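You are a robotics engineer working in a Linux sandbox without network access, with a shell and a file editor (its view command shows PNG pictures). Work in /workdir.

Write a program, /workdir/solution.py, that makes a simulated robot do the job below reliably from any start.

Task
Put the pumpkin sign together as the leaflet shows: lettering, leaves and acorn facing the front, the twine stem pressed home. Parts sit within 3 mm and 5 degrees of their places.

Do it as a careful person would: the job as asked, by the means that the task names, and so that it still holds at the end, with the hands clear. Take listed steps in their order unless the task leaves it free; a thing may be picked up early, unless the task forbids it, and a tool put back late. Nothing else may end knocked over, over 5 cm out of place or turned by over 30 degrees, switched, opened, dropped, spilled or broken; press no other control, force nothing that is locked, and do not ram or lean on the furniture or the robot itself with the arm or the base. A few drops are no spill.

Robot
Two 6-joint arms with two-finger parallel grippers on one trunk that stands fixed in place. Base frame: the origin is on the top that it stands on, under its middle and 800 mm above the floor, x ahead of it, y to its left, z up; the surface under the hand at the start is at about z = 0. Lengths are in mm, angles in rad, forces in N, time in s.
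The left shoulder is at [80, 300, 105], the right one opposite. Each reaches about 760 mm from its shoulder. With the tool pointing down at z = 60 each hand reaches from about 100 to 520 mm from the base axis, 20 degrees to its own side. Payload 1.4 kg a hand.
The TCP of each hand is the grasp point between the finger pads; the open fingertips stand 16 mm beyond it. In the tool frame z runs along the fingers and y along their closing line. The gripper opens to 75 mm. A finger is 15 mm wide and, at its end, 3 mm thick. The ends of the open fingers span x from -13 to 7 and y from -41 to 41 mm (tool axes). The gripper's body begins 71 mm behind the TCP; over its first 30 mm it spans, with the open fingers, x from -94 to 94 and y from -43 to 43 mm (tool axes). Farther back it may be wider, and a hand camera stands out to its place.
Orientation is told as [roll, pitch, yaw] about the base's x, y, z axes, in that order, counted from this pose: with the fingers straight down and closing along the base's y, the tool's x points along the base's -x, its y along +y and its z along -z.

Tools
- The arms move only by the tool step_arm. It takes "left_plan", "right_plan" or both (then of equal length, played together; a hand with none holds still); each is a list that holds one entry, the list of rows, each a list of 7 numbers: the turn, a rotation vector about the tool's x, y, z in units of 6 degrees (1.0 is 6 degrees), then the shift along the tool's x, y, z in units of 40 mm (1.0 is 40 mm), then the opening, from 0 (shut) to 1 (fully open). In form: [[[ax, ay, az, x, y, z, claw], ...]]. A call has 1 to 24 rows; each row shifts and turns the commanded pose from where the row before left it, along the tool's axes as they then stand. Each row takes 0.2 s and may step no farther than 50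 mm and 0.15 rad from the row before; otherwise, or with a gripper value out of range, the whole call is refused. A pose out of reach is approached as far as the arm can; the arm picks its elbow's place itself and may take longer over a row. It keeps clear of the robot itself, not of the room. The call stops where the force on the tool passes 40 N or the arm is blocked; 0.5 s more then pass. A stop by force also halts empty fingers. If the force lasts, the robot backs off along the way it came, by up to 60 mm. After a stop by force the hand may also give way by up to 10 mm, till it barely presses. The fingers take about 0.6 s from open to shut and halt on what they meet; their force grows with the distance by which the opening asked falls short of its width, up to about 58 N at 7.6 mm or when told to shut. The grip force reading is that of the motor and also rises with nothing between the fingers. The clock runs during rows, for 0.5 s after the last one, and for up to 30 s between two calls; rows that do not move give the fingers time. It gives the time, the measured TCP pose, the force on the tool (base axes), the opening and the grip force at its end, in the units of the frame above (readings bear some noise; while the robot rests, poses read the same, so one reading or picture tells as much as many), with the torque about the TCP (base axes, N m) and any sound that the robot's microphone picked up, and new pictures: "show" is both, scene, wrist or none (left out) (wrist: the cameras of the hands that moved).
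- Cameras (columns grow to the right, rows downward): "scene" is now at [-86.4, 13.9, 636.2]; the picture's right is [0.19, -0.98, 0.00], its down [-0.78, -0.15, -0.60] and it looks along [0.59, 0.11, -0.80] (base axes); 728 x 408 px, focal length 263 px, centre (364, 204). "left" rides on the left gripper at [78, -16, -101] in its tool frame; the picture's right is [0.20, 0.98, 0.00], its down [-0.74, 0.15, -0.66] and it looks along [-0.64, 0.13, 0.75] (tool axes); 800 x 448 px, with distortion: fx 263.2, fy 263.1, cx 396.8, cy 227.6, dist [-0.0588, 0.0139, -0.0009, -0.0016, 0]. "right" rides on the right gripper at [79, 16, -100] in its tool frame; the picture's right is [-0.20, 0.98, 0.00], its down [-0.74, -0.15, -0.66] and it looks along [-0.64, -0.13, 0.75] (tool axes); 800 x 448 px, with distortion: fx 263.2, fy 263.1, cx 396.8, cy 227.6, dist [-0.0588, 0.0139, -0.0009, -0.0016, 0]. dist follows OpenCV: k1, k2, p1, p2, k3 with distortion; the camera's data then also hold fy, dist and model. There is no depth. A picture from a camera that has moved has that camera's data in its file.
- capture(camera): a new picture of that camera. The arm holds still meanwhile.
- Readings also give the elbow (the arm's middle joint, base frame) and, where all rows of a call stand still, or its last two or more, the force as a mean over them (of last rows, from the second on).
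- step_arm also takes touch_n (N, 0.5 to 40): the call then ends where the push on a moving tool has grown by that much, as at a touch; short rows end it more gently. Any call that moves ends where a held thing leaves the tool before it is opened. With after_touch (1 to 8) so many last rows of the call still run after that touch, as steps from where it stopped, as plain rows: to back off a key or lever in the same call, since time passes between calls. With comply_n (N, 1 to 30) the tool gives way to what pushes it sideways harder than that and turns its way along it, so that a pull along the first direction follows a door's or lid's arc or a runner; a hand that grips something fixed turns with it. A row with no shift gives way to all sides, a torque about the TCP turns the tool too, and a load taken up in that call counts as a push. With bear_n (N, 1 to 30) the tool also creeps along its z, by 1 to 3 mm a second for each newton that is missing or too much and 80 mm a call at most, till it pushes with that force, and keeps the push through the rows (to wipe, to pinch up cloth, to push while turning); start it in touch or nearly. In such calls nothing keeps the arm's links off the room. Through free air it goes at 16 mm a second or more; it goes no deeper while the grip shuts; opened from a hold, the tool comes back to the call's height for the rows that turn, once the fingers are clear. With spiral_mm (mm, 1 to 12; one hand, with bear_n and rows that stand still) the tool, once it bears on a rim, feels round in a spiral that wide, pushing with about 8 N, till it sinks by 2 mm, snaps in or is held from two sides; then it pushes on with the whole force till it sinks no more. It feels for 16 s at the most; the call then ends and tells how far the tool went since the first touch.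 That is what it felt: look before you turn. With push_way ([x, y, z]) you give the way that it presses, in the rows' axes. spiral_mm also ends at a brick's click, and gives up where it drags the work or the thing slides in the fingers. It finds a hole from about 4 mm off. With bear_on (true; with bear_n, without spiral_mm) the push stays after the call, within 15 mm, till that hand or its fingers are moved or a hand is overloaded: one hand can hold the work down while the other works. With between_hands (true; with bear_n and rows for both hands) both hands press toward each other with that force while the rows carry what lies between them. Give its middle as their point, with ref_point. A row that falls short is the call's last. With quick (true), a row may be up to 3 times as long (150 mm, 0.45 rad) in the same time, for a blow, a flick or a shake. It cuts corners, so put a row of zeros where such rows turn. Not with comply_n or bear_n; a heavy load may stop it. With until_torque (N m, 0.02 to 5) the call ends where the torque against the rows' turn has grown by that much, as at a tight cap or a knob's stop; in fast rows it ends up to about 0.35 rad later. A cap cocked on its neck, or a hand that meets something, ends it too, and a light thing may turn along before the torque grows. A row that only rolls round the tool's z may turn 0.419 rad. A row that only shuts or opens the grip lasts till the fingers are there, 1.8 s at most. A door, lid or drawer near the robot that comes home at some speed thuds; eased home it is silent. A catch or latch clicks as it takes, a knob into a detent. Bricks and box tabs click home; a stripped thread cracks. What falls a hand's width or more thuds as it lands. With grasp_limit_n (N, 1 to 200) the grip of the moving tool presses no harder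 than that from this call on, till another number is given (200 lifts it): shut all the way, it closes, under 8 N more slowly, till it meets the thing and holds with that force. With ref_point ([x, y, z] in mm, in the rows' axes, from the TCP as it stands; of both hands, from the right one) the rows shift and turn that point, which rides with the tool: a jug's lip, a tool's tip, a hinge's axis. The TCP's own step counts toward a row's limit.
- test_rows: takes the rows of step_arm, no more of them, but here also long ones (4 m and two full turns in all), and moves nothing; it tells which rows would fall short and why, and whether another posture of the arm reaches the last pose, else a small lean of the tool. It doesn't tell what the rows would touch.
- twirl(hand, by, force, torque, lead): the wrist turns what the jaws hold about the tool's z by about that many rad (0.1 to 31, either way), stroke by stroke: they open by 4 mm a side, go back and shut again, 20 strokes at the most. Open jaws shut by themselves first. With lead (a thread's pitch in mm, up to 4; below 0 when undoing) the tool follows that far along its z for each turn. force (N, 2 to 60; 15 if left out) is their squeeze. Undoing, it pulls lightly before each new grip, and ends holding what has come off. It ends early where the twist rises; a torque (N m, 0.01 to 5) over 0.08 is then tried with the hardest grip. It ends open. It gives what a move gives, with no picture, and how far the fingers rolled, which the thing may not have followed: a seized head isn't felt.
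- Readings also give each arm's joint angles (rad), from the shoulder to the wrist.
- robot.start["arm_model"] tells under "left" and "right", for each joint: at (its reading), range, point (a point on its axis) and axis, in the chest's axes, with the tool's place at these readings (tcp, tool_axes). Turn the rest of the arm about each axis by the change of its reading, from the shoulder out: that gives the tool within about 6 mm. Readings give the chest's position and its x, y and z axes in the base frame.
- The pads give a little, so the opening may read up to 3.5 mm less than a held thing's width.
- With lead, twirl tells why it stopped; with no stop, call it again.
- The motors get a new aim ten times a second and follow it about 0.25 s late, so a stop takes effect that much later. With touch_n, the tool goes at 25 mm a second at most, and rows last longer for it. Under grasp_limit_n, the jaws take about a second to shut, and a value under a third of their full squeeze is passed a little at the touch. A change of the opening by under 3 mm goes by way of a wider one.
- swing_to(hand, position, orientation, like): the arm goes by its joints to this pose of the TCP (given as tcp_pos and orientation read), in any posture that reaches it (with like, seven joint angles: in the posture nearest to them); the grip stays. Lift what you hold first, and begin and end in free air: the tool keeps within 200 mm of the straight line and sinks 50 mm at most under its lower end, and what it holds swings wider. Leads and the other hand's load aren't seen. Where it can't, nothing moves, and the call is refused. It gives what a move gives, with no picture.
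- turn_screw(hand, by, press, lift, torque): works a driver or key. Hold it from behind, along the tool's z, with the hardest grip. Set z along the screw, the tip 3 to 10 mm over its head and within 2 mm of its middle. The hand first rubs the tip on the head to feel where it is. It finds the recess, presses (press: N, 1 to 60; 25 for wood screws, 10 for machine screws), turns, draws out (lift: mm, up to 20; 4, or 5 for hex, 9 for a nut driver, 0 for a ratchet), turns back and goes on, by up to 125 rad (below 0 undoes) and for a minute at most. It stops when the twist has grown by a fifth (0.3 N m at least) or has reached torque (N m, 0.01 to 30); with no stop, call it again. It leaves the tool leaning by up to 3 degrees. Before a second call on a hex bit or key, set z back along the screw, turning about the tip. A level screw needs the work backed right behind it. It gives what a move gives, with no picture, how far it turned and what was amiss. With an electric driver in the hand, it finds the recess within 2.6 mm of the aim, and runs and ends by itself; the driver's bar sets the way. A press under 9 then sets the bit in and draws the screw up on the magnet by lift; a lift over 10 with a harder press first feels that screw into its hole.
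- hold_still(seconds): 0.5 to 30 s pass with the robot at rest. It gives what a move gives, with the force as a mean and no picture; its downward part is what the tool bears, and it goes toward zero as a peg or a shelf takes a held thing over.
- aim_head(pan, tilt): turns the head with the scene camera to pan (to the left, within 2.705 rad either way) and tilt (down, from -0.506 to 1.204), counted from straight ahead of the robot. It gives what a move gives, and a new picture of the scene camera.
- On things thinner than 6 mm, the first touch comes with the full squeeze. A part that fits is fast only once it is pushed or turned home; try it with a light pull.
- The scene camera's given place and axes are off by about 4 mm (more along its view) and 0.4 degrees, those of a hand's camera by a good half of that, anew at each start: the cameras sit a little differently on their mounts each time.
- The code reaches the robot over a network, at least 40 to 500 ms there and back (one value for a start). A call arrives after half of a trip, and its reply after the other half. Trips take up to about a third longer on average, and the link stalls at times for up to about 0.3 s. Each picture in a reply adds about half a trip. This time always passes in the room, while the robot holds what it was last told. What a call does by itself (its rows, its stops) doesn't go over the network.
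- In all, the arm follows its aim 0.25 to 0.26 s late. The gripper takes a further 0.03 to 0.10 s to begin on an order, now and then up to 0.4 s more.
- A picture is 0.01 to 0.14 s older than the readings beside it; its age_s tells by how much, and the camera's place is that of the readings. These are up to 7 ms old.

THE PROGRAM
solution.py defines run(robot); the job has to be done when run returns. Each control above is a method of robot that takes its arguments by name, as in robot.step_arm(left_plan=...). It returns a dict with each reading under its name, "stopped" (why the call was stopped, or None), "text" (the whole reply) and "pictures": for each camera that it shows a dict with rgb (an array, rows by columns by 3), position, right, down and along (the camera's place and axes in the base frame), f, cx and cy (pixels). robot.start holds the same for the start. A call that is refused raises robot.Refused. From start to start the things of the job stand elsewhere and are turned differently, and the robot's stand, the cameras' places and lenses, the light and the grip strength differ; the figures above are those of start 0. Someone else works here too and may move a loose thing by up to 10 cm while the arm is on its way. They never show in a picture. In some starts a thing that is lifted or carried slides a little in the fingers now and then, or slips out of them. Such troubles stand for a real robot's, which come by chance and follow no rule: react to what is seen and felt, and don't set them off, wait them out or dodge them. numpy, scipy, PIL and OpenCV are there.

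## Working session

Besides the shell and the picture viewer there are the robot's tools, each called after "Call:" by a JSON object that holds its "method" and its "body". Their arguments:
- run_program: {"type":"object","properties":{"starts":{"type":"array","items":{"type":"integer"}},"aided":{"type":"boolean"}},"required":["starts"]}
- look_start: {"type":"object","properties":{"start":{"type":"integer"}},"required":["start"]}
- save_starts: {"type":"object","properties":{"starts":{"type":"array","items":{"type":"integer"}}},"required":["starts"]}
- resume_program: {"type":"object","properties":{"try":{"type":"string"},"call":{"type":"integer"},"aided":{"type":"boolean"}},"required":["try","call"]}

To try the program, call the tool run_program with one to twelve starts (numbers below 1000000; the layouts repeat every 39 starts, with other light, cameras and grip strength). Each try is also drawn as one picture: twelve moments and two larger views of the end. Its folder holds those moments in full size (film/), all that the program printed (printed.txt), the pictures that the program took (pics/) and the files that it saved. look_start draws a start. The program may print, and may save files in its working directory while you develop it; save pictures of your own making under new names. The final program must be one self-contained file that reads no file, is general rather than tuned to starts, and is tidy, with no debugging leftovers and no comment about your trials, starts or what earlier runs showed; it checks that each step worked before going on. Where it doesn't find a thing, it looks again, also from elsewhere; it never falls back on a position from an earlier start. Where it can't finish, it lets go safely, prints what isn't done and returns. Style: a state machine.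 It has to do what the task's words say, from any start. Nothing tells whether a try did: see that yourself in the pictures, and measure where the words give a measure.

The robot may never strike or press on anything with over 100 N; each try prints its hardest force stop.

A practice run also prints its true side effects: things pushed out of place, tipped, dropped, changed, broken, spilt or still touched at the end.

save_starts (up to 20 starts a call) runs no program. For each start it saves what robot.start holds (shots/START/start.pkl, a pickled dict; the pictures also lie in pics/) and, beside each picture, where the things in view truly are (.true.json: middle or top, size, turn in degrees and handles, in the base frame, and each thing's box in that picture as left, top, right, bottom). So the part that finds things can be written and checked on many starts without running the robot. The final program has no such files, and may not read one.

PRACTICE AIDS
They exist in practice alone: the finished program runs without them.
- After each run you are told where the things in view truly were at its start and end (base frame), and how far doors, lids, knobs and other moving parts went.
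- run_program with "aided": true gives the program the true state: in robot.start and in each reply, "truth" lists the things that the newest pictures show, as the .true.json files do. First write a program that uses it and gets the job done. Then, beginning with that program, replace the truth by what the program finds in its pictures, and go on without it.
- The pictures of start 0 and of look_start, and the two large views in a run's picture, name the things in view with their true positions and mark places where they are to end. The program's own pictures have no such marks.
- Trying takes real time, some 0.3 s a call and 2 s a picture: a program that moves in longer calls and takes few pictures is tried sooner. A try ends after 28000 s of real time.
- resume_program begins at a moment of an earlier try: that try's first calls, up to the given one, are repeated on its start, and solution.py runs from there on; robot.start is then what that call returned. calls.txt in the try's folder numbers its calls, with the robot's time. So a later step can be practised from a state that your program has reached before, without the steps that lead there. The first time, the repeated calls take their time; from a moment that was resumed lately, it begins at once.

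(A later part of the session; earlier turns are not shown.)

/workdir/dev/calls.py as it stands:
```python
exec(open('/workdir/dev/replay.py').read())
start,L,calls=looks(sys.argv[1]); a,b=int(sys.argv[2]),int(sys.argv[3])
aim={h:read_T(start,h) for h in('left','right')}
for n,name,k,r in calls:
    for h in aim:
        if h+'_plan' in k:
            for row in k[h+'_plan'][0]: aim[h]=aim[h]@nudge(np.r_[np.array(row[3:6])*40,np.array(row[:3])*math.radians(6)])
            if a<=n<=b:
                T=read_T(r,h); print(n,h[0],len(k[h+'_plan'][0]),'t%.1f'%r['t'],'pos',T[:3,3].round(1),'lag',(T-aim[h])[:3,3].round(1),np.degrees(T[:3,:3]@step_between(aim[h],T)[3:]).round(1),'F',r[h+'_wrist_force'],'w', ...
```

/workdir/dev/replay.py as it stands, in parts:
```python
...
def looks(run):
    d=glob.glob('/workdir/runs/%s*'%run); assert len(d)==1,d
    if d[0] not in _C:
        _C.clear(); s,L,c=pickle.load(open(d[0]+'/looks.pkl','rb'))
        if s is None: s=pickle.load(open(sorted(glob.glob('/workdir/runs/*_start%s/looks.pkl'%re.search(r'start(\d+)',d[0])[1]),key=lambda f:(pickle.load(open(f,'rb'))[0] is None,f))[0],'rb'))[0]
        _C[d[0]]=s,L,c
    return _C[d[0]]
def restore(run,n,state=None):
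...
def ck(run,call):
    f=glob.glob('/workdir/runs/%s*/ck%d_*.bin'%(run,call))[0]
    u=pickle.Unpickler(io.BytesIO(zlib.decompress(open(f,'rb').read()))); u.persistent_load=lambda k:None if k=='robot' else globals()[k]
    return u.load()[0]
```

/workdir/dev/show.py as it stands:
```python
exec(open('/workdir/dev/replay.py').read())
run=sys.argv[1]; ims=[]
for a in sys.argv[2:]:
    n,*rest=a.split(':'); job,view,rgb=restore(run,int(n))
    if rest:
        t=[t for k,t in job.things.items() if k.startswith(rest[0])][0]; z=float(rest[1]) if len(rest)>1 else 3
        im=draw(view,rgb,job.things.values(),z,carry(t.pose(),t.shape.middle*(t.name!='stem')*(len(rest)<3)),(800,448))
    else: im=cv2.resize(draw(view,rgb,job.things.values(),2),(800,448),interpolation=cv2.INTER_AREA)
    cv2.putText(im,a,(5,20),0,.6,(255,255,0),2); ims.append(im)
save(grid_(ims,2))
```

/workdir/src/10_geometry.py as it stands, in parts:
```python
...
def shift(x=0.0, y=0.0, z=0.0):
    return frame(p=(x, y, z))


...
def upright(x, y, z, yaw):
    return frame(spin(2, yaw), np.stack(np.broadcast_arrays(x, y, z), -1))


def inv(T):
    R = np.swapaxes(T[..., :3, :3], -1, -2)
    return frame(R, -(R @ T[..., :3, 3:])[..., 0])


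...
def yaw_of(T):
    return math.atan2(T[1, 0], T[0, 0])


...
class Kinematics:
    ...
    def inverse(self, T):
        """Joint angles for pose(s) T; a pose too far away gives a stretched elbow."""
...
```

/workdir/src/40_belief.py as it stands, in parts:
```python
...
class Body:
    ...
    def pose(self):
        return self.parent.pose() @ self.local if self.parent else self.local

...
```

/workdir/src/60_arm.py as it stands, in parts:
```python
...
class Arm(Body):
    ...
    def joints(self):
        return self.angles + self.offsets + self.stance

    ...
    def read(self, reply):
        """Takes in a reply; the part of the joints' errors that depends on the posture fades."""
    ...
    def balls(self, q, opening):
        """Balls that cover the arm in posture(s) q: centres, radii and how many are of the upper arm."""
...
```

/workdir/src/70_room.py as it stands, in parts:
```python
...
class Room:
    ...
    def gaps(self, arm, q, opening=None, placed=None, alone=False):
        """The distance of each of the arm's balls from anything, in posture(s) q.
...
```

```bash
cd /workdir && python dev/calls.py 017_start58 170 176 | cut -c1-160; python dev/calls.py 017_start58 203 214 | cut -c1-160; python dev/show.py 017_start58 38 44 45 46; cp v/a.jpg v/b.jpg; python dev/show.py 017_start60 32 33; python - <<'E'
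import cv2,numpy as np
a,b=cv2.imread('/workdir/v/a.jpg'),cv2.imread('/workdir/v/b.jpg'); cv2.imwrite('/workdir/v/a.jpg',np.vstack([a,b]))
E
```

```text
170 l 24 t436.9 pos [360.5 321.4 223.2] lag [ 3.2 -4.6 -0.1] [-0.3 -0.6 -0.2] F [0.7, -1.1, 0.7] w 42.3 
171 l 10 t439.5 pos [240.8 512.6 213.2] lag [ 2.9 -1.2 -0.7] [-0.3 -0.8 -0.4] F [5.1, 1.1, 3.4] w 42.3 
172 l 4 t441.3 pos [239.  512.5 213.6] lag [ 1.1 -1.3 -0.3] [-0.1 -0.3 -0.1] F [1.4, 1.1, 0.3] w 0.0 
175 l 11 t445.8 pos [311.7 546.4 183.8] lag [-2.5 -1.3  4.5] [ 0.7 -0.1  0.3] F [0.3, -0.4, 1.3] w 0.0 
203 l 24 t489.4 pos [330.1 313.7 267.1] lag [ -3.7  -1.2 -16. ] [ 0.8  4.3 -0.7] F [1.0, 2.0, -4.8] w 17.7 
204 l 24 t494.8 pos [359.8 176.3 371.1] lag [ -2.4   2.3 -20.9] [ 3.3  4.  -0. ] F [1.1, -0.1, 0.8] w 17.7 
205 l 18 t499.0 pos [318.4  61.3 495.8] lag [  8.4  -3.4 -26.5] [4.8 3.6 1. ] F [-0.4, -0.9, 0.2] w 17.7 
206 l 1 t499.8 pos [318.6  55.7 492.1] lag [  5.7  -4.3 -23.8] [4.5 3.1 0.3] F [0.2, 2.2, -3.6] w 17.7 
209 r 24 t506.9 pos [317.7 -70.9 632.1] lag [ 1.5 -4.3 -1.6] [-0.7  0.3 -0.4] F [-2.1, -1.2, -3.9] w 0.0 
212 r 2 t509.9 pos [318.4 -70.  633.8] lag [ 2.2 -3.4  0.1] [-0.4 -0.2 -0.2] F [-1.0, -0.7, -3.9] w 43.6 
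213 r 19 t514.4 pos [344.4 -69.2 476.2] lag [-4.6 -6.3 17.3] [ 3.  -2.   0.7] F [4.5, 0.7, 4.6] w 43.5 
```

View /workdir/v/a.jpg

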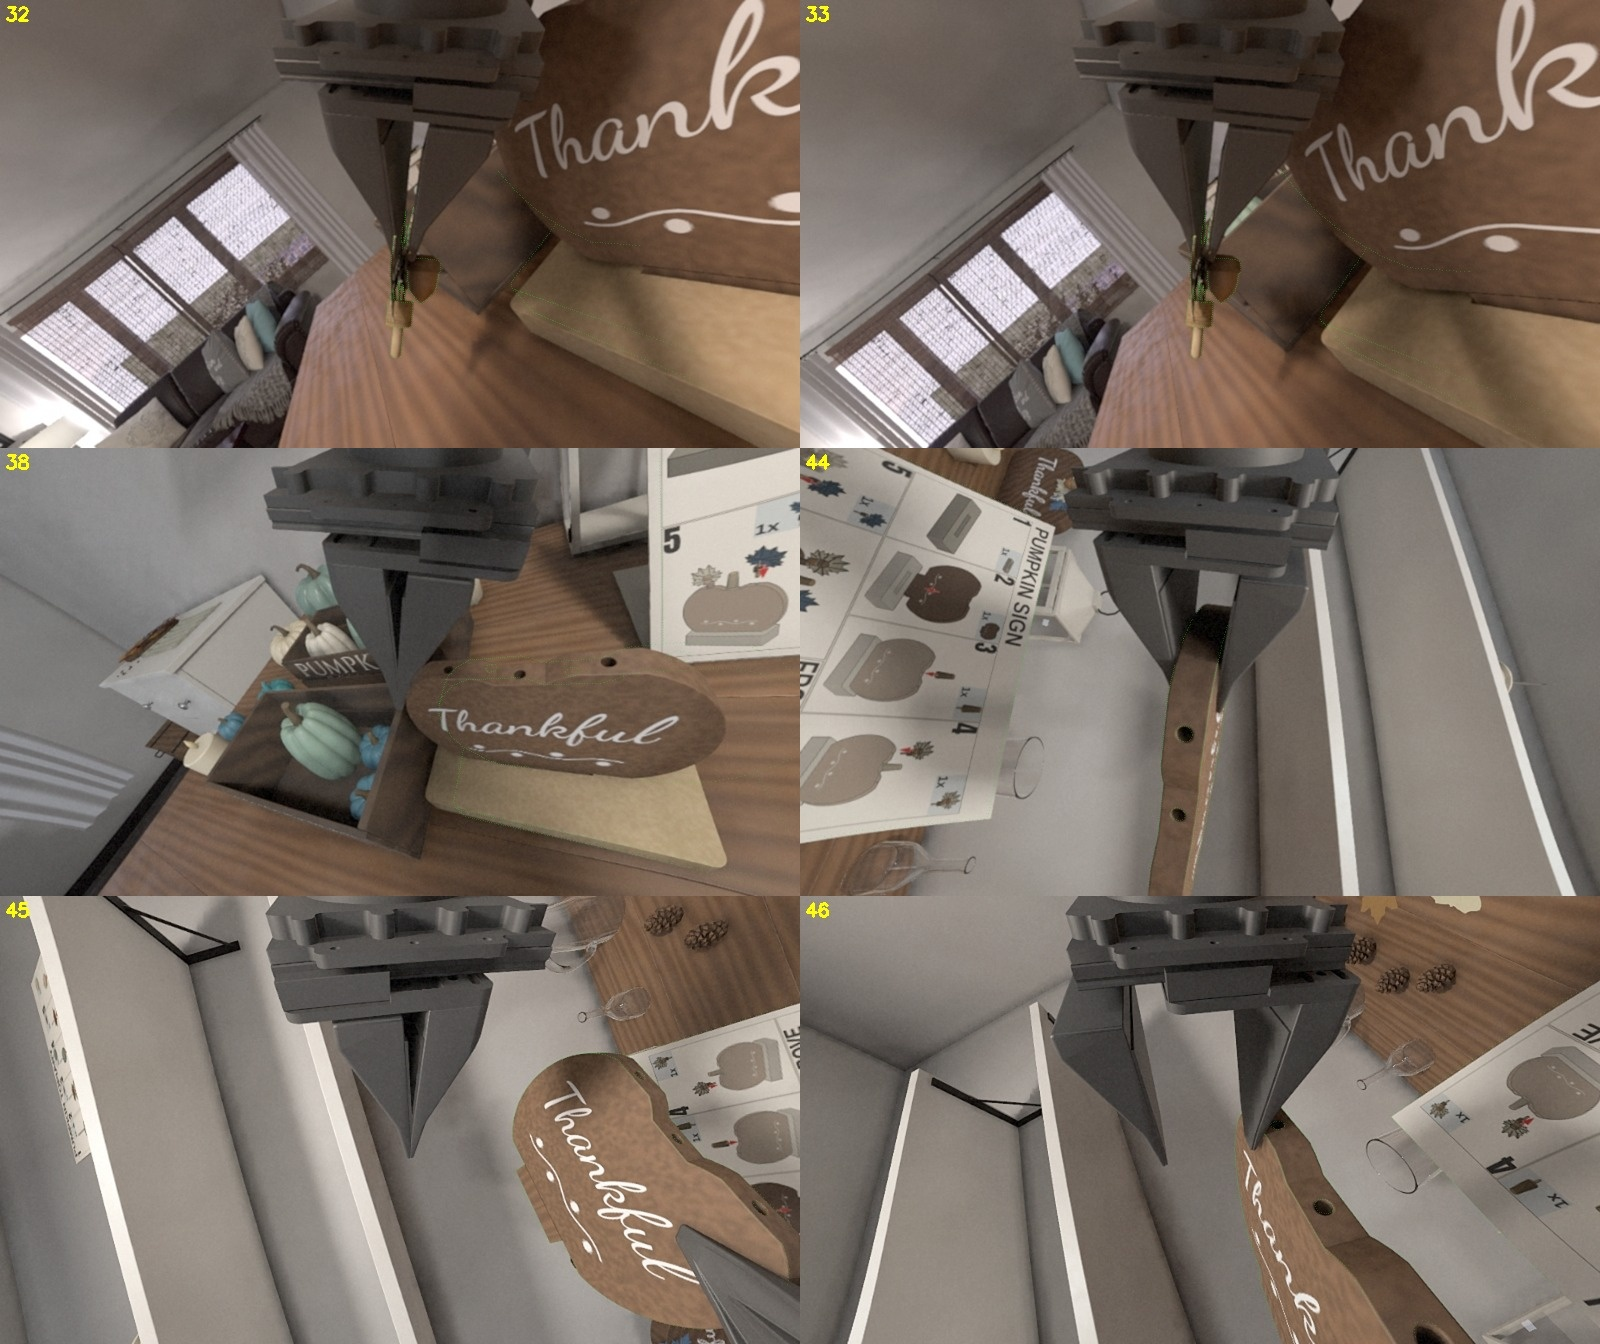

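```bash
cd /workdir && cat > /tmp/l.py <<'E'
exec(open('/workdir/dev/replay.py').read())
job,view,rgb=restore('017_start60',32); arm=job.arms[0]; R=job.room; arm.grasp=None
print(job.board.pose()[:3,3],np.degrees(yaw_of(job.board.pose())),arm.joints(),arm.pose()[:3].round(2),arm.offsets)
job.things['rest'].local=upright(307,465,0,math.radians(-86))
g=R.gaps(arm,arm.joints(),alone=True); c,r=arm.balls(arm.joints(),6)
for k in np.argsort(g)[:5]: print(k+2,g[k].round(1),c[k+2].round(),r[k+2])
start,L,calls=looks('017_start60')
for n,name,k,rr in calls:
    if n in(128,129): print(rr['left_wrist_force'],rr['left_wrist_torque'],rr['left_joint angles'])
j=ck('017_start60',125); a=j.arms[0]; T=shift(z=27)@j.stopover@inv(j.part.local); q=a.kinematics.inverse(T); g=j.room.gaps(a,q,alone=True); print(q,g.argmin()+2,g.min(),j.board.pose()[:3,3], j.board.known)
q0=a.kinematics.inverse(j.stopover@inv(j.part.local)); g=j.room.gaps(a,q0,alone=True); print(q0,np.argsort(g)[:8]+2,np.sort(g)[:8],g[:12])
E
python /tmp/l.py; grep -E "rest:" runs/017_start58/log.txt | cut -c1-110 | head -20
```

```text
[291.016 470.445   7.07 ] -85.40067016671667 [ 0.563 -0.038  2.078  0.992 -0.908 -0.203] [[ -0.74  -0.56  -0.36 189.95]
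 [ -0.62   0.36   0.7  530.54]
 [ -0.26   0.75  -0.61 124.72]] [-0.004  0.007  0.005  0.057 -0.041  0.012]
20 -16.2 [293. 519. 172.] 21.0
56 3.1 [283. 539. 171.] 14.0
21 8.7 [278. 529. 192.] 21.0
17 10.0 [265. 497. 162.] 21.0
23 13.5 [261. 484. 201.] 36.0
[-4.7, -4.2, 14.4] [-0.3, -1.53, -0.55] [-0.595, -0.105, 0.0, 2.091, 0.922, 2.436, 0.087]
[-8.8, -7.2, 28.9] [-0.25, -3.2, -1.09] [-0.567, -0.047, 0.0, 2.073, 0.939, 2.436, 0.211]
[ 0.572  0.095  2.167  1.037 -0.782 -0.134] 12 -25.118181228637695 [291.012 470.451   7.069] True
[ 0.572  0.149  2.228  0.922 -0.782 -0.134] [12 20 24 11 21 23 56 22] [-37.647 -16.411 -16.27  -14.652  -6.803  -3.457  -0.814   2.805] [126.381 176.298 199.388 219.793 241.193 179.211 119.236  62.244  21.9   -14.652 -37.647  13.607]
  14  27    look 3 left rest:0.98/0.51/8.4 board:0.93/0.23/8.1 leafl:0.96/0.70/14.7 
  17  32    look 4 scene tray:0.99/0.59/0.6 foot:1.00/0.59/0.6 rest:1.00/0.50/0.5 board:0.92/0.17/0.2 leafl:1.
  32  92    look 8 left foot:0.92/0.26/2.0 rest:0.89/0.29/2.2 leafl:0.98/0.61/2.8 
  40 121    look 10 right tray:0.99/0.53/2.1 foot:0.89/0.32/3.0 rest:0.68/0.19/4.1 leaf:0.88/0.36/1.5 
  68 239    look 17 left tray:1.00/0.47/2.3 foot:0.99/0.61/2.1 rest:0.96/0.41/1.8 stem:0.94/0.42/2.1 leafl:0.9
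  90 320    look 24 right tray:0.94/0.49/1.5 foot:0.85/0.47/2.0 rest:0.92/0.38/3.6 board:0.95/0.23/3.8 leafl:1
  93 328    look 25 right tray:0.93/0.46/0.7 foot:0.85/0.47/0.1 rest:0.91/0.37/0.5 board:0.94/0.23/0.7 acorn:0
  96 332    look 26 right tray:0.93/0.41/1.6 foot:0.78/0.42/2.6 rest:0.94/0.35/3.6 leaf:0.88/0.46/1.5 acorn:0.
 174 442    look 38 left rest:0.66/0.20/7.7 MISSED board
 177 446    look 39 left rest:0.80/0.31/30.0 board:0.86/0.19/29.4 leafl:1.00/0.95/2.7 
 184 460    look 40 left rest:0.99/0.52/1.5 board:0.87/0.18/1.3 
 188 469    look 41 left rest:0.83/0.66/1.7 board:0.92/0.25/1.2 
 192 472    look 42 left rest:1.00/0.69/0.9 board:0.93/0.26/0.9 
 202 482    look 43 left rest:1.00/0.60/1.3 board:0.87/0.26/1.6 
 338 751    look 67 scene tray:0.98/0.53/0.1 foot:1.00/0.58/0.1 rest:0.79/0.24/0.4 leafl:1.00/0.59/0.1 
 340 751    look 69 left rest:1.00/0.79/1.4 board:0.91/0.28/4.3 
 346 756    look 71 left rest:1.00/0.80/1.1 board:0.86/0.28/0.6 
 353 761    look 73 left rest:0.92/0.61/0.1 board:0.87/0.27/0.3 
 362 767    look 75 left rest:0.93/0.51/0.4 board:0.83/0.26/0.2 
 369 772    look 77 left rest:1.00/0.63/0.5 board:0.93/0.26/1.0 
```

```bash
cd /workdir && python dev/calls.py 017_start58 121 130 | cut -c1-130;  grep -E "rest:|board" runs/017_start60/log.txt | cut -c1-150 | head -20
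```

```text
121 l 19 t372.7 pos [325.5 242.6  52.2] lag [ 2.7 -1.5  7.2] [-0.1 -1.5 -0.6] F [2.0, -3.3, 3.1] w 13.3 
124 l 2 t375.7 pos [326.1 244.8  29.5] lag [ 2.  -1.7  6.2] [ 0.  -1.1 -1.2] F [0.7, -2.4, 3.7] w 13.3 
125 l 1 t376.5 pos [325.3 244.8  25.2] lag [ 2.5 -1.8  4.8] [-0.6 -1.1 -0.7] F [-1.8, -0.1, 1.9] w 13.3 
126 l 2 t377.5 pos [325.8 244.7  19.1] lag [ 3.3 -2.4  5.4] [-0.8 -0.8 -0.1] F [2.2, 1.0, 4.4] w 13.3 
127 l 1 t378.3 pos [327.1 244.1  19. ] lag [ 5.3 -3.7  8. ] [-1.7 -1.5 -0.3] F [2.9, 0.7, 5.5] w 13.3 
128 l 1 t379.1 pos [327.1 243.3  19.5] lag [-0.  -1.2  0.8] [-0.3 -0.2 -0.1] F [0.3, 0.1, 3.9] w 13.3 
129 l 2 t380.2 pos [328.3 242.8  20.1] lag [ 1.2 -1.7  1.4] [-0.3 -0.5 -0.3] F [0.4, 0.7, 1.2] w 27.2 
130 l 2 t381.2 pos [323.9 245.5  28.9] lag [-5.  -3.  -6.4] [-0.4  1.3 -0.2] F [0.8, -2.1, -4.0] w 27.3 
  14  24    look 3 left rest:0.88/0.44/13.3 board:0.88/0.21/9.7 leafl:1.00/0.98/20.8 
  17  29    look 4 scene tray:0.99/0.46/0.7 foot:0.87/0.53/0.8 rest:0.99/0.51/1.1 board:0.95/0.20/0.8 leafl:1.00/0.72/1.6 
  24  67    look 6 left foot:0.96/0.47/2.3 rest:0.82/0.09/2.6 board:0.90/0.19/2.2 
  28  86    look 7 right tray:0.92/0.54/8.4 foot:0.75/0.38/19.6 rest:0.83/0.36/34.1 board:0.86/0.22/31.9 
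  31  94    look 8 right tray:0.99/0.61/3.2 foot:0.88/0.36/3.5 rest:0.89/0.40/4.8 leaf:0.80/0.16/2.7 leafl:0.99/0.63/5.2 
  70 248    look 18 left foot:0.94/0.34/1.4 rest:0.83/0.15/0.8 board:0.75/0.18/0.8 leafl:1.00/0.51/1.7 
  73 259    look 19 left tray:1.00/0.19/0.4 foot:0.94/0.39/0.8 rest:0.87/0.27/1.1 board:0.81/0.18/1.1 stem:0.81/0.46/0.5 leafl:0.89/0.58/0.4 
  76 286    look 20 left tray:0.96/0.29/3.8 foot:0.98/0.57/3.5 rest:0.87/0.23/3.0 board:0.85/0.20/2.2 
  79 298    look 21 left tray:0.95/0.61/2.7 foot:0.91/0.34/2.2 rest:0.76/0.14/3.0 board:0.77/0.17/2.6 leaf:0.90/0.34/2.5 stem:0.68/0.50/3.8 leafl:1.00
  83 315    look 22 left tray:0.90/0.24/2.6 foot:0.94/0.39/1.9 rest:0.99/0.59/2.0 leafl:1.00/0.65/2.3 MISSED acorn spray
  86 319    look 23 left foot:0.91/0.49/2.6 rest:1.00/0.17/2.0 leafl:1.00/0.79/2.4 MISSED acorn spray
  89 323    look 24 left foot:0.94/0.40/0.8 rest:0.98/0.31/0.8 board:0.78/0.17/0.7 leafl:1.00/0.68/1.3 MISSED acorn spray
  97 359    look 26 right tray:0.93/0.44/1.6 foot:0.89/0.53/1.8 rest:0.81/0.30/2.3 board:0.89/0.21/2.4 leaf:0.87/0.14/1.6 
 103 374    look 28 right tray:0.93/0.32/0.5 foot:0.87/0.44/1.8 rest:0.81/0.32/3.7 board:0.88/0.20/3.9 leaf:0.91/0.19/0.4 acorn:0.82/0.63/1.0 
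 109 389    look 29 left tray:0.93/0.31/1.7 foot:0.90/0.42/1.5 rest:0.86/0.30/1.2 board:0.85/0.22/1.0 leaf:0.90/0.06/1.6 acorn:0.84/0.56/1.7 leafl:1.0
 170 483    look 37 left tray:0.95/0.26/2.3 foot:0.98/0.44/2.3 rest:0.69/0.30/2.9 board:0.89/0.14/2.6 acorn:0.63/-0.04/0.1 
 181 494    look 38 left tray:0.95/0.34/3.4 foot:0.98/0.50/2.3 rest:0.82/0.23/1.3 MISSED acorn spray
```

```bash
cd /workdir && wc -l src/*.py && cat src/00*.py src/10*.py && cat dev/tail.py dev/build.sh
```

```text
     9 src/00_head.py
   182 src/10_geometry.py
    82 src/20_mesh.py
   172 src/30_shapes.py
   113 src/40_belief.py
   363 src/50_vision.py
   181 src/60_arm.py
   180 src/70_room.py
   184 src/75_grasps.py
   152 src/80_eyes.py
   258 src/85_hands.py
   283 src/90_job.py
  2159 total
import itertools
import math
from collections import Counter
from typing import NamedTuple

import cv2
import numpy as np
from scipy.linalg import block_diag
from scipy.spatial.transform import Rotation


# ---------------------------------------------------------------- geometry

X, Y, Z = np.eye(3)
FINGERS_DOWN = np.diag([-1.0, 1.0, -1.0])


def unit(v):
    v = np.asarray(v, float)
    return v / (np.linalg.norm(v, axis=-1, keepdims=True) + 1e-12)


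def rot(vector):
    """Rotation matrices of rotation vectors."""
    return Rotation.from_rotvec(np.array(vector, float)).as_matrix()


def rotvec(R):
    return Rotation.from_matrix(R).as_rotvec()


def spin(axis, angle):
    """Rotations about a coordinate axis (0, 1 or 2), for an array of angles."""
    angle = np.asarray(angle, float)
    i, j = (axis + 1) % 3, (axis + 2) % 3
    R = np.zeros(angle.shape + (3, 3))
    R[..., axis, axis] = 1
    R[..., i, i] = R[..., j, j] = np.cos(angle)
    R[..., j, i] = np.sin(angle)
    R[..., i, j] = -np.sin(angle)
    return R


def frame(R=np.eye(3), p=(0, 0, 0)):
    """Homogeneous transform(s) from rotation(s) and position(s)."""
    R, p = np.asarray(R, float), np.asarray(p, float)
    T = np.zeros(np.broadcast_shapes(R.shape[:-2], p.shape[:-1]) + (4, 4))
    T[..., :3, :3], T[..., :3, 3], T[..., 3, 3] = R, p, 1
    return T


def shift(x=0.0, y=0.0, z=0.0):
    return frame(p=(x, y, z))


def turned(axis, angle):
    return frame(spin(axis, angle))


def upright(x, y, z, yaw):
    return frame(spin(2, yaw), np.stack(np.broadcast_arrays(x, y, z), -1))


def inv(T):
    R = np.swapaxes(T[..., :3, :3], -1, -2)
    return frame(R, -(R @ T[..., :3, 3:])[..., 0])


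def carry(T, points):
    """Points taken through transform(s) T."""
    points = np.asarray(points, float)
    place = T[..., :3, 3] if points.ndim == 1 else T[..., None, :3, 3]
    return points @ np.swapaxes(T[..., :3, :3], -1, -2) + place


def nudge(d):
    """The transform(s) of a small step: three shifts, then a rotation vector."""
    d = np.asarray(d, float)
    return frame(rot(d[..., 3:]), d[..., :3])


def step_between(A, B):
    """The step d for which A @ nudge(d) is B."""
    D = inv(A) @ B
    return np.r_[D[:3, 3], rotvec(D[:3, :3])]


def adjoint(T):
    """Takes a small step in T's own axes to the same step in its parent's axes."""
    R = T[:3, :3]
    return np.block([[R, np.cross(T[:3, 3], R.T).T], [np.zeros((3, 3)), R]])


def blend(A, B, count):
    """Poses on the straight way from A (left out) to B."""
    d = step_between(A, B)
    return np.array([A @ nudge(d * t) for t in np.arange(1, count + 1) / count])


def yaw_of(T):
    return math.atan2(T[1, 0], T[0, 0])


def wrap(angle):
    return (angle + math.pi) % (2 * math.pi) - math.pi


def angle_between(a, b):
    return np.arccos(np.clip(np.sum(unit(a) * unit(b), -1), -1, 1))


def grid(*axes):
    """All combinations of the values, as one flat array for each axis."""
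    return [a.ravel() for a in np.meshgrid(*axes, indexing="ij")]


class Kinematics:
    """One arm: turret, shoulder, elbow, wrist pitch, wrist yaw and roll."""

    def __init__(self, model, chest):
        joints = [0, 1, 3, 4, 5, 6]
        point = np.array(model["point"])[joints] + chest
        at = np.array(model["at"])[joints]
        tcp, axes = np.array(model["tcp"]) + chest, np.array(model["tool_axes"])
        self.base = np.r_[point[0, :2], point[1, 2]]
        self.offset = np.linalg.norm((point[1] - point[0])[:2])
        self.upper = np.linalg.norm(point[2] - point[1])
        self.fore = np.linalg.norm(point[3] - point[2])
        self.crook = at[1] + at[2] - math.acos((point[3] - point[2])[2] / self.fore)
        knuckle = point[5] + axes[2] * ((point[4] - point[5]) @ axes[2])
        self.hand = axes @ (tcp - knuckle)
        self.link = np.linalg.norm(knuckle - point[3])
        limits = np.array(model["range"])[joints]
        limits[0] = -2.4, 2.4
        limits[2, 0] = self.crook + 0.1
        limits[4] -= math.pi / 2
        self.low, self.high = limits.T

    def chain(self, q):
        """Tool pose(s), the joints' places and their axes."""
        q = np.asarray(q, float)
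        turret = spin(2, q[..., 0])

        def leaning(angle):
            return np.sin(angle)[..., None] * turret[..., 0] + np.cos(angle)[..., None] * Z

        shoulder = self.base + self.offset * turret[..., 0]
        elbow = shoulder + self.upper * leaning(q[..., 1])
        wrist = elbow + self.fore * leaning(q[..., 1] + q[..., 2] - self.crook)
        pitched = turret @ spin(1, q[..., 1:4].sum(-1))
        knuckle = wrist + self.link * pitched[..., 2]
        R = pitched @ spin(0, q[..., 4]) @ spin(2, q[..., 5])
        zero = 0 * shoulder
        places = np.stack([zero + self.base, shoulder, elbow, wrist, knuckle, knuckle], -2)
        axes = np.stack([zero + Z] + [turret[..., 1]] * 3 + [pitched[..., 0], R[..., 2]], -2)
        return frame(R, knuckle + R @ self.hand), places, axes

    def forward(self, q):
        return self.chain(q)[0]

    def jacobian(self, q):
        """The tool's step, in its own axes, for each joint's turn."""
        T, places, axes = self.chain(q)
        R = T[:3, :3]
        return np.c_[np.cross(axes, T[:3, 3] - places) @ R, axes @ R].T

    def inverse(self, T):
        """Joint angles for pose(s) T; a pose too far away gives a stretched elbow."""
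        R = T[..., :3, :3]
        knuckle = T[..., :3, 3] - R @ self.hand - self.base
        turret = np.arctan2(knuckle[..., 1], knuckle[..., 0])
        local = spin(2, -turret) @ R
        pitch = np.arctan2(local[..., 0, 2], local[..., 2, 2]) % (2 * math.pi)
        side = -np.arcsin(np.clip(local[..., 1, 2], -1, 1))
        roll = np.arctan2(local[..., 1, 0], local[..., 1, 1])
        out = np.hypot(knuckle[..., 0], knuckle[..., 1]) - self.offset - self.link * np.sin(pitch)
        up = knuckle[..., 2] - self.link * np.cos(pitch)
        bend = np.arccos(np.clip((out ** 2 + up ** 2 - self.upper ** 2 - self.fore ** 2)
                                 / (2 * self.upper * self.fore), -1, 1))
        lean = np.arctan2(out, up) - np.arctan2(self.fore * np.sin(bend),
                                                self.upper + self.fore * np.cos(bend))
        elbow = bend + self.crook
        return np.stack([turret, lean, elbow, pitch - lean - elbow, side, roll], -1)

    def within_range(self, q):
        return np.clip(q, self.low + 0.015, self.high - 0.015)

    def slack(self, q):
        """How far the posture is from the nearest joint limit or the stretched elbow."""
        ends = np.minimum(q - self.low, self.high - q).min(-1)
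        return np.minimum(ends, q[..., 2] - self.low[2] - 0.1)


# ================= dev only
import pickle, time, traceback, io, base64, zlib, sys
np.set_printoptions(suppress=True,linewidth=190,precision=2)
T0=time.time(); CLOCK=[0,0]; LOGF=[]; SPENT={}
def log(*a):
    if not LOGF: LOGF.append(open('log.txt','w'))
    print('%4d %3d'%tuple(CLOCK),*[round(float(x),2) if isinstance(x,(float,np.floating)) else x for x in a],file=LOGF[0],flush=True)
class Log:
    def __init__(s,r): s.r=r; s.start=r.start; s.Refused=r.Refused; s.pic=None; s.calls=[]
    def __getattr__(s,n):
        f=getattr(s.r,n)
        def g(**k):
            t0=time.time(); CLOCK[0]+=1; r=f(**k); SPENT[n]=SPENT.get(n,0)+time.time()-t0; CLOCK[1]=r.get('t',CLOCK[1]); s.last=r
            if n=='capture': s.pic=r['pictures'][k['camera']]
            else: s.calls.append((CLOCK[0],n,k,{a:b for a,b in r.items() if a not in('pictures','truth')}))
            if r.get('stopped') or r.get('heard') or 'out of reach' in r.get('text',''): log('!!',r.get('stopped'),r.get('heard'),'out of reach' in r.get('text',''))
            return r
        return g
_look=Eyes.look; LOOKS=[]
def look(self,arm=None,*args,**kw):
    before={t:t.seen_from(arm)[0] for t in self.things.values() if t.known}
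    v=_look(self,arm,*args,**kw); n=len(LOOKS)
    state=dict(cov=self.belief.cov.astype('f4'),cam=v.camera.name,wood=v.camera.wood,camlocal=v.camera.local,things={k:(t.known,t.parent and t.parent.name,t.local,t.play) for k,t in self.things.items()},arms=[(a.angles,a.offsets,a.stance,a.width) for a in self.room.arms],pic={k:x for k,x in self.robot.pic.items() if k!='rgb'},jpg=cv2.imencode('.png',self.robot.pic['rgb'])[1],call=CLOCK[0])
    LOOKS.append(state)
    log('   look',n,v.camera.name,' '.join('%s:%.2f/%.2f/%.1f'%(t.name[:5].strip(),s.support,s.rating/s.length,np.linalg.norm(carry(before[t],t.shape.middle)-carry(t.seen_from(arm)[0],t.shape.middle))) for t,s in v.seen.items() if t in before),'MISSED '+','.join(t.name for t in v.missed) if v.missed else '')
    return v
Eyes.look=look
class Keeper(pickle.Pickler):
    def persistent_id(s,o):
        if isinstance(o,Log): return 'robot'
        if isinstance(o,type) and globals().get(o.__name__) is o: return o.__name__
        if isinstance(o,Mesh): return next(k for k,v in globals().items() if v is o)
def checkpoint(job,state):
    log('STATE',state.__name__,job.part and job.part.name)
    f=io.BytesIO(); Keeper(f).dump((job,state.__name__,list(CLOCK))); open('ck%d_%s.bin'%(CLOCK[0],state.__name__),'wb').write(zlib.compress(f.getvalue()))
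def run(robot):
    robot=Log(robot); first=()
    if 'RESUME' in globals():
        u=pickle.Unpickler(io.BytesIO(zlib.decompress(base64.b64decode(RESUME)))); u.persistent_load=lambda k:robot if k=='robot' else globals()[k]
        job,name,CLOCK[:]=u.load(); first=(getattr(job,name),); robot.start=None
    else: job=Job(robot)
    try: job.run(*first)
    except Exception: traceback.print_exc(file=sys.stdout); log(traceback.format_exc())
    finally:
        pickle.dump((robot.start,LOOKS,robot.calls),open('looks.pkl','wb')); print('real %.0f cpu %.0f'%(time.time()-T0,time.process_time()),{k:round(v) for k,v in SPENT.items()})
cd /workdir; cat src/*.py dev/tail.py > solution.py
if [ -n "$1" ]; then f=$(ls runs/$1*/ck$2_*.bin | head -1); echo $f; echo "RESUME='$(base64 -w0 $f)'" >> solution.py; fi
python -c "import solution"
```

```bash
cd /workdir && cat src/90*.py
```

```text
# ---------------------------------------------------------------- the job

SHAPES = {"tray": TRAY, "foot": FOOT, "rest": REST, "board": BOARD, "leaf spray": LEAF_SPRAY,
          "acorn spray": ACORN_SPRAY, "stem": STEM, "leaflet": LEAFLET}
ORDER = "foot", "board", "stem", "acorn spray", "leaf spray"
FACING_FRONT = -math.pi / 2
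MOST_TROUBLES = 8


class Job:
    """The state machine. Each state does one step and returns the next state."""

    def __init__(self, robot):
        belief = Belief()
        self.arms = [Arm(robot, belief, name) for name in ("left", "right")]
        self.things = {name: Thing(belief, name, shape) for name, shape in SHAPES.items()}
        self.room = Room(self.arms, self.things, np.random.default_rng(0))
        self.eyes = Eyes(robot, belief, self.room)
        self.hands = Hands(self.room, self.eyes)
        self.parts = [self.things[name] for name in ORDER]
        self.foot, self.board = self.parts[:2]
        self.site, self.part, self.stopover, self.fitting, self.reviewed = None, None, None, None, False
        self.detours, self.adjustments = Counter(), Counter()

    def run(self, first=None):
        state, troubles = first or self.wake, 0
        while state:
            checkpoint(self, state)
            try:
                state = state()
            except Trouble as trouble:
                print(trouble)
                log("TROUBLE", trouble)
                troubles += 1
                state = self.recover if troubles < MOST_TROUBLES else self.give_up if troubles < MOST_TROUBLES + 3 else None
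        left = [part.name for part in self.parts if not self.in_place(part)]
        print("Not in place: " + ", ".join(left) if left else "The sign is put together.")

    # ------------------------------------------------------------ where the parts belong

    def host(self, part):
        return self.foot if part is self.board else self.board

    def seats(self, part):
        """The part's poses on its host that are right."""
        if part is self.board:
            return [shift(z=FOOT_TOP - TAB)]
        turns = np.arange(12) * math.pi / 6 if part.name == "stem" else [0]
        return [shift(*HOLES[part.name]) @ turned(2, turn) for turn in turns]

    def planner(self, part):
        """Plans for the part's way to the sign, as that stands or is going to stand."""
        if part is self.foot:
            return Planner(self.room, part, [self.site, self.site @ turned(2, math.pi)])
        host, scene = self.host(part), {}
        if host is self.board and host.parent is not self.foot:
            scene = {self.foot: self.site, self.board: self.site @ shift(z=FOOT_TOP - TAB)}
        return Planner(self.room, part, [scene.get(host, host.pose()) @ seat for seat in self.seats(part)], scene)

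    def in_place(self, part):
        if not part.known or isinstance(part.parent, Arm) or self.site is None:
            return False
        if part is self.foot:
            T = inv(self.site) @ part.pose()
            return self.board.parent is part or (np.linalg.norm(T[:2, 3]) < 14 and abs(T[1, 0]) < 0.12)
        if part.parent is not self.host(part):
            return False
        T = inv(self.seats(part)[0]) @ part.local
        turn = angle_between(T[:3, 2], Z) if part.name == "stem" else np.linalg.norm(rotvec(T[:3, :3]))
        log("   misfit", part.name, T[:3, 3], math.degrees(turn))
        return np.linalg.norm(T[:3, 3]) < 2.3 and turn < math.radians(4)

    def in_the_way(self, part):
        """Whether a trimming lies on the site, or the sign there would put it out of reach."""
        if part.parent or self.board.parent is self.foot or self.detours[part] >= 3:
            return False
        gap = box_gaps(carry(part.pose(), part.shape.dots), self.site @ FOOT.boxes, FOOT.halves).min()
        return gap < 12 or (gap < 160 and not self.planner(part).best_pick(part.pose(), 1.2))

    def locate(self, part):
        """Makes sure where the part is; the board may stand in either slot."""
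        if part.known and self.eyes.confirm(part):
            return
        hint, part.known = part.middle(), False
        for host in (self.things["rest"], self.foot) if part is self.board else ():
            part.play = sigmas((1, 0.5, 0.5), (0.04, 0.01, 0.01))
            part.restart(self.seats(part)[0] if host is self.foot else shift(z=REST_TOP - TAB), part.play, host)
            part.known = True
            if self.eyes.confirm(part):
                return
            part.known = False
        if part.name not in TRIMMINGS or not self.eyes.inspect(part, hint * (1, 1, 0) + 20 * Z):
            self.eyes.find([part], [hint])

    # ------------------------------------------------------------ the states

    def wake(self):
        self.eyes.aim_head()
        for arm in self.arms:
            arm.follow(arm.way_up() + [STOWED * (arm.side, 1, 1, 1, 1, 1)])
            self.eyes.look(arm).check_fingers()
            arm.grip(0)
        return self.survey

    def survey(self):
        """Finds everything, and a site between the arms where both can work on the sign."""
        self.eyes.find([self.things[name] for name in ("foot", "tray", "rest", "leaflet")])
        self.locate(self.board)
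        trimmings = [self.things[name] for name in TRIMMINGS]
        self.eyes.find(trimmings)
        x, y = grid(np.arange(130, 400, 10), np.arange(-50, 51, 10))
        sites = upright(x, y, 0, 0 * x + FACING_FRONT)
        dots = carry(sites, FOOT.dots)
        fixed, loose = (box_gaps(dots, *self.room.boxes((self.foot, *others))).min(1) for others in (trimmings, ()))
        self.site = sites[np.argmax(np.minimum(fixed, 25) + np.clip(loose, 0, 25) / 5 - np.abs(x - 240) / 20 - np.abs(y) / 8)]
        log("site", self.site[:3, 3])
        return self.choose

    def choose(self):
        """Takes the parts in the leaflet's order, once nothing lies in the way."""
        if self.site is None:
            return self.survey if self.eyes.head else self.wake
        if any(arm.load for arm in self.arms):
            return self.deliver
        self.stopover = None
        for part in self.parts:
            if not part.known:
                self.locate(part)
        if self.foot.pose()[0, 1] < 0 and self.board.parent is not self.foot:
            self.foot.reverse()
        self.part = next((part for part in self.parts[2:] if self.in_the_way(part)), None)
        if self.part:
            return self.move_aside
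        self.part = next((part for part in self.parts if not self.in_place(part) and self.adjustments[part] < 3), None)
        if self.part is None:
            return self.finish if self.reviewed else self.review
        self.reviewed = False
        return self.adjust if self.part is not self.foot and self.part.parent is self.host(self.part) else self.fetch

    def grab(self, arm, grasp):
        if self.eyes.last_hand is not arm:
            self.eyes.visit(self.part.middle(), 220, FROM_ABOVE, (self.part, self.part.parent), [arm])
        self.hands.grab(arm, self.part, grasp)

    def fetch(self):
        part = self.part
        self.locate(part)
        pick = self.planner(part).best_pick(part.pose())
        log("pick", pick and (pick[0], pick[1].name, pick[2].width))
        if part.name in TRIMMINGS and self.detours[part] < 3 and (pick is None or pick[0] < 1.5 - 0.5 * self.detours[part]):
            return self.move_aside
        if pick is None:
            raise Trouble(f"there is no way to pick up the {part.name}")
        self.grab(*pick[1:])
        self.hands.lift(pick[1])
        self.eyes.look(pick[1])
        return self.deliver

    def move_aside(self):
        """Turns a trimming in its hole or lays it elsewhere, so that it can be had; or else its neighbour."""
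        part = self.part
        self.detours[part] += 1
        self.locate(part)
        T, planner = part.pose(), self.planner(part)
        stands = T[2, 2] > 0.98 and T[2, 3] > PEG
        places = T @ turned(2, np.outer((0.5, 0.9, 1.2, 1.5), (1, -1)).ravel()) if stands else self.room.parkings(part, [T], self.site)
        pick = None if self.in_the_way(part) else planner.best_pick(T)
        detour = planner.detour(Planner(self.room, part, [T]).picking(T), places, pick[0] + 0.3 if pick else 0.6)
        log("detour", detour and (detour[0].name, detour[1].width, detour[2][:3, 3]))
        if detour is None:
            near = [other for other in self.parts[2:] if other is not part and other.parent is None
                    and np.linalg.norm(other.middle() - part.middle()) < 110 and self.detours[other] < 3]
            self.part = near[0] if near else part
            return self.move_aside if near else self.choose
        arm, grasp, place = detour
        self.grab(arm, grasp)
        if stands:
            self.hands.twist(arm, place)
            return self.choose
        self.stopover = place
        self.hands.lift(arm)
        return self.deliver

    def deliver(self):
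        """Takes the held part one step on: to its place, to the other hand or to a stopover."""
        part, arm = self.part, self.part.parent
        if self.stopover is not None:
            self.hands.set_down(arm, self.stopover)
            return self.choose
        planner, held = self.planner(part), arm.grasp._replace(pose=inv(part.local))
        merits = np.maximum(planner.placing(arm, [held]), planner.placing(arm, [arm.grasp]) - 1)[:, 0]
        log("deliver", merits.max())
        for _, grasp, T in planner.meetings(arm, held, max(0.9, merits.max() + HANDOVER)) if part is not self.foot else ():
            if self.room.route(arm, arm.kinematics.inverse(T @ held.pose)):
                self.hands.hand_over(arm, grasp, T)
                return self.deliver
        if merits.max() == NEVER:
            self.put_away(arm)
            raise Trouble(f"the {part.name} cannot be put in place as it is held")
        if part is self.foot:
            self.hands.set_down(arm, planner.goals[merits.argmax()])
            return self.choose
        self.fitting = Fitting(self.hands, arm, self.host(part), self.seats(part)[merits.argmax()])
        return self.insert

    def insert(self):
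        self.fitting.insert()
        return self.press

    def press(self):
        self.fitting.press()
        return self.release

    def release(self):
        fitting, self.fitting = self.fitting, None
        fitting.release()
        return self.choose

    def put_away(self, arm):
        """Frees the hand: the board goes back to its rest, another part to an open place on the table."""
        part = arm.load
        if part is self.board:
            fitting = Fitting(self.hands, arm, self.things["rest"], shift(z=REST_TOP - TAB))
            fitting.insert()
            fitting.press()
            return fitting.release()
        places = self.room.parkings(part, HABITS[part.name].stances, self.site)
        places = places[arm.kinematics.slack(arm.kinematics.inverse(places @ inv(part.local))) > 0.15][:60]
        merits = Planner(self.room, part, [part.pose()]).merits
        ratings = [merits(arm, T, [arm.grasp])[0] for T in places]
        if max(ratings, default=NEVER) == NEVER:
            raise Trouble(f"there is no place to lay the {part.name}")
        self.hands.set_down(arm, places[np.argmax(ratings)])

    def adjust(self):
        """Takes hold again of a part that is in its hole but does not sit right, and presses it home."""
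        part = self.part
        self.locate(part)
        if self.in_place(part) or part.parent is not self.host(part):
            return self.choose
        self.adjustments[part] += 1
        planner = Planner(self.room, part, [part.pose()])
        seat = min(self.seats(part), key=lambda seat: abs(wrap(yaw_of(seat) - yaw_of(part.local))))
        for hand, k in ranked(planner.picking(part.pose())[:, :len(planner.holds)])[:1]:
            self.grab(self.arms[hand], planner.holds[k])
            self.fitting = Fitting(self.hands, self.arms[hand], self.host(part), seat)
            self.fitting.post_watcher()
            return self.press
        raise Trouble(f"there is no way to take hold of the {part.name} again")

    def review(self):
        """Looks the finished sign over."""
        for part in self.parts[1:]:
            part.loosen(part.play / 4)
            self.locate(part)
        self.reviewed = True
        return self.choose

    def recover(self):
        """Frees the hands; a part that is in its hole stays there."""
        fitting, self.fitting = self.fitting, None
        if fitting and fitting.arm.holds(fitting.arm.grasp) and fitting.inside():
            fitting.release()
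        for arm in self.arms:
            self.hands.disengage(arm)
        return self.choose

    def give_up(self):
        self.recover()
        for arm in self.arms:
            if arm.load:
                self.put_away(arm)
        return self.finish

    def finish(self):
        for arm in self.arms:
            self.eyes.stow(arm)


def run(robot):
    Job(robot).run()
```

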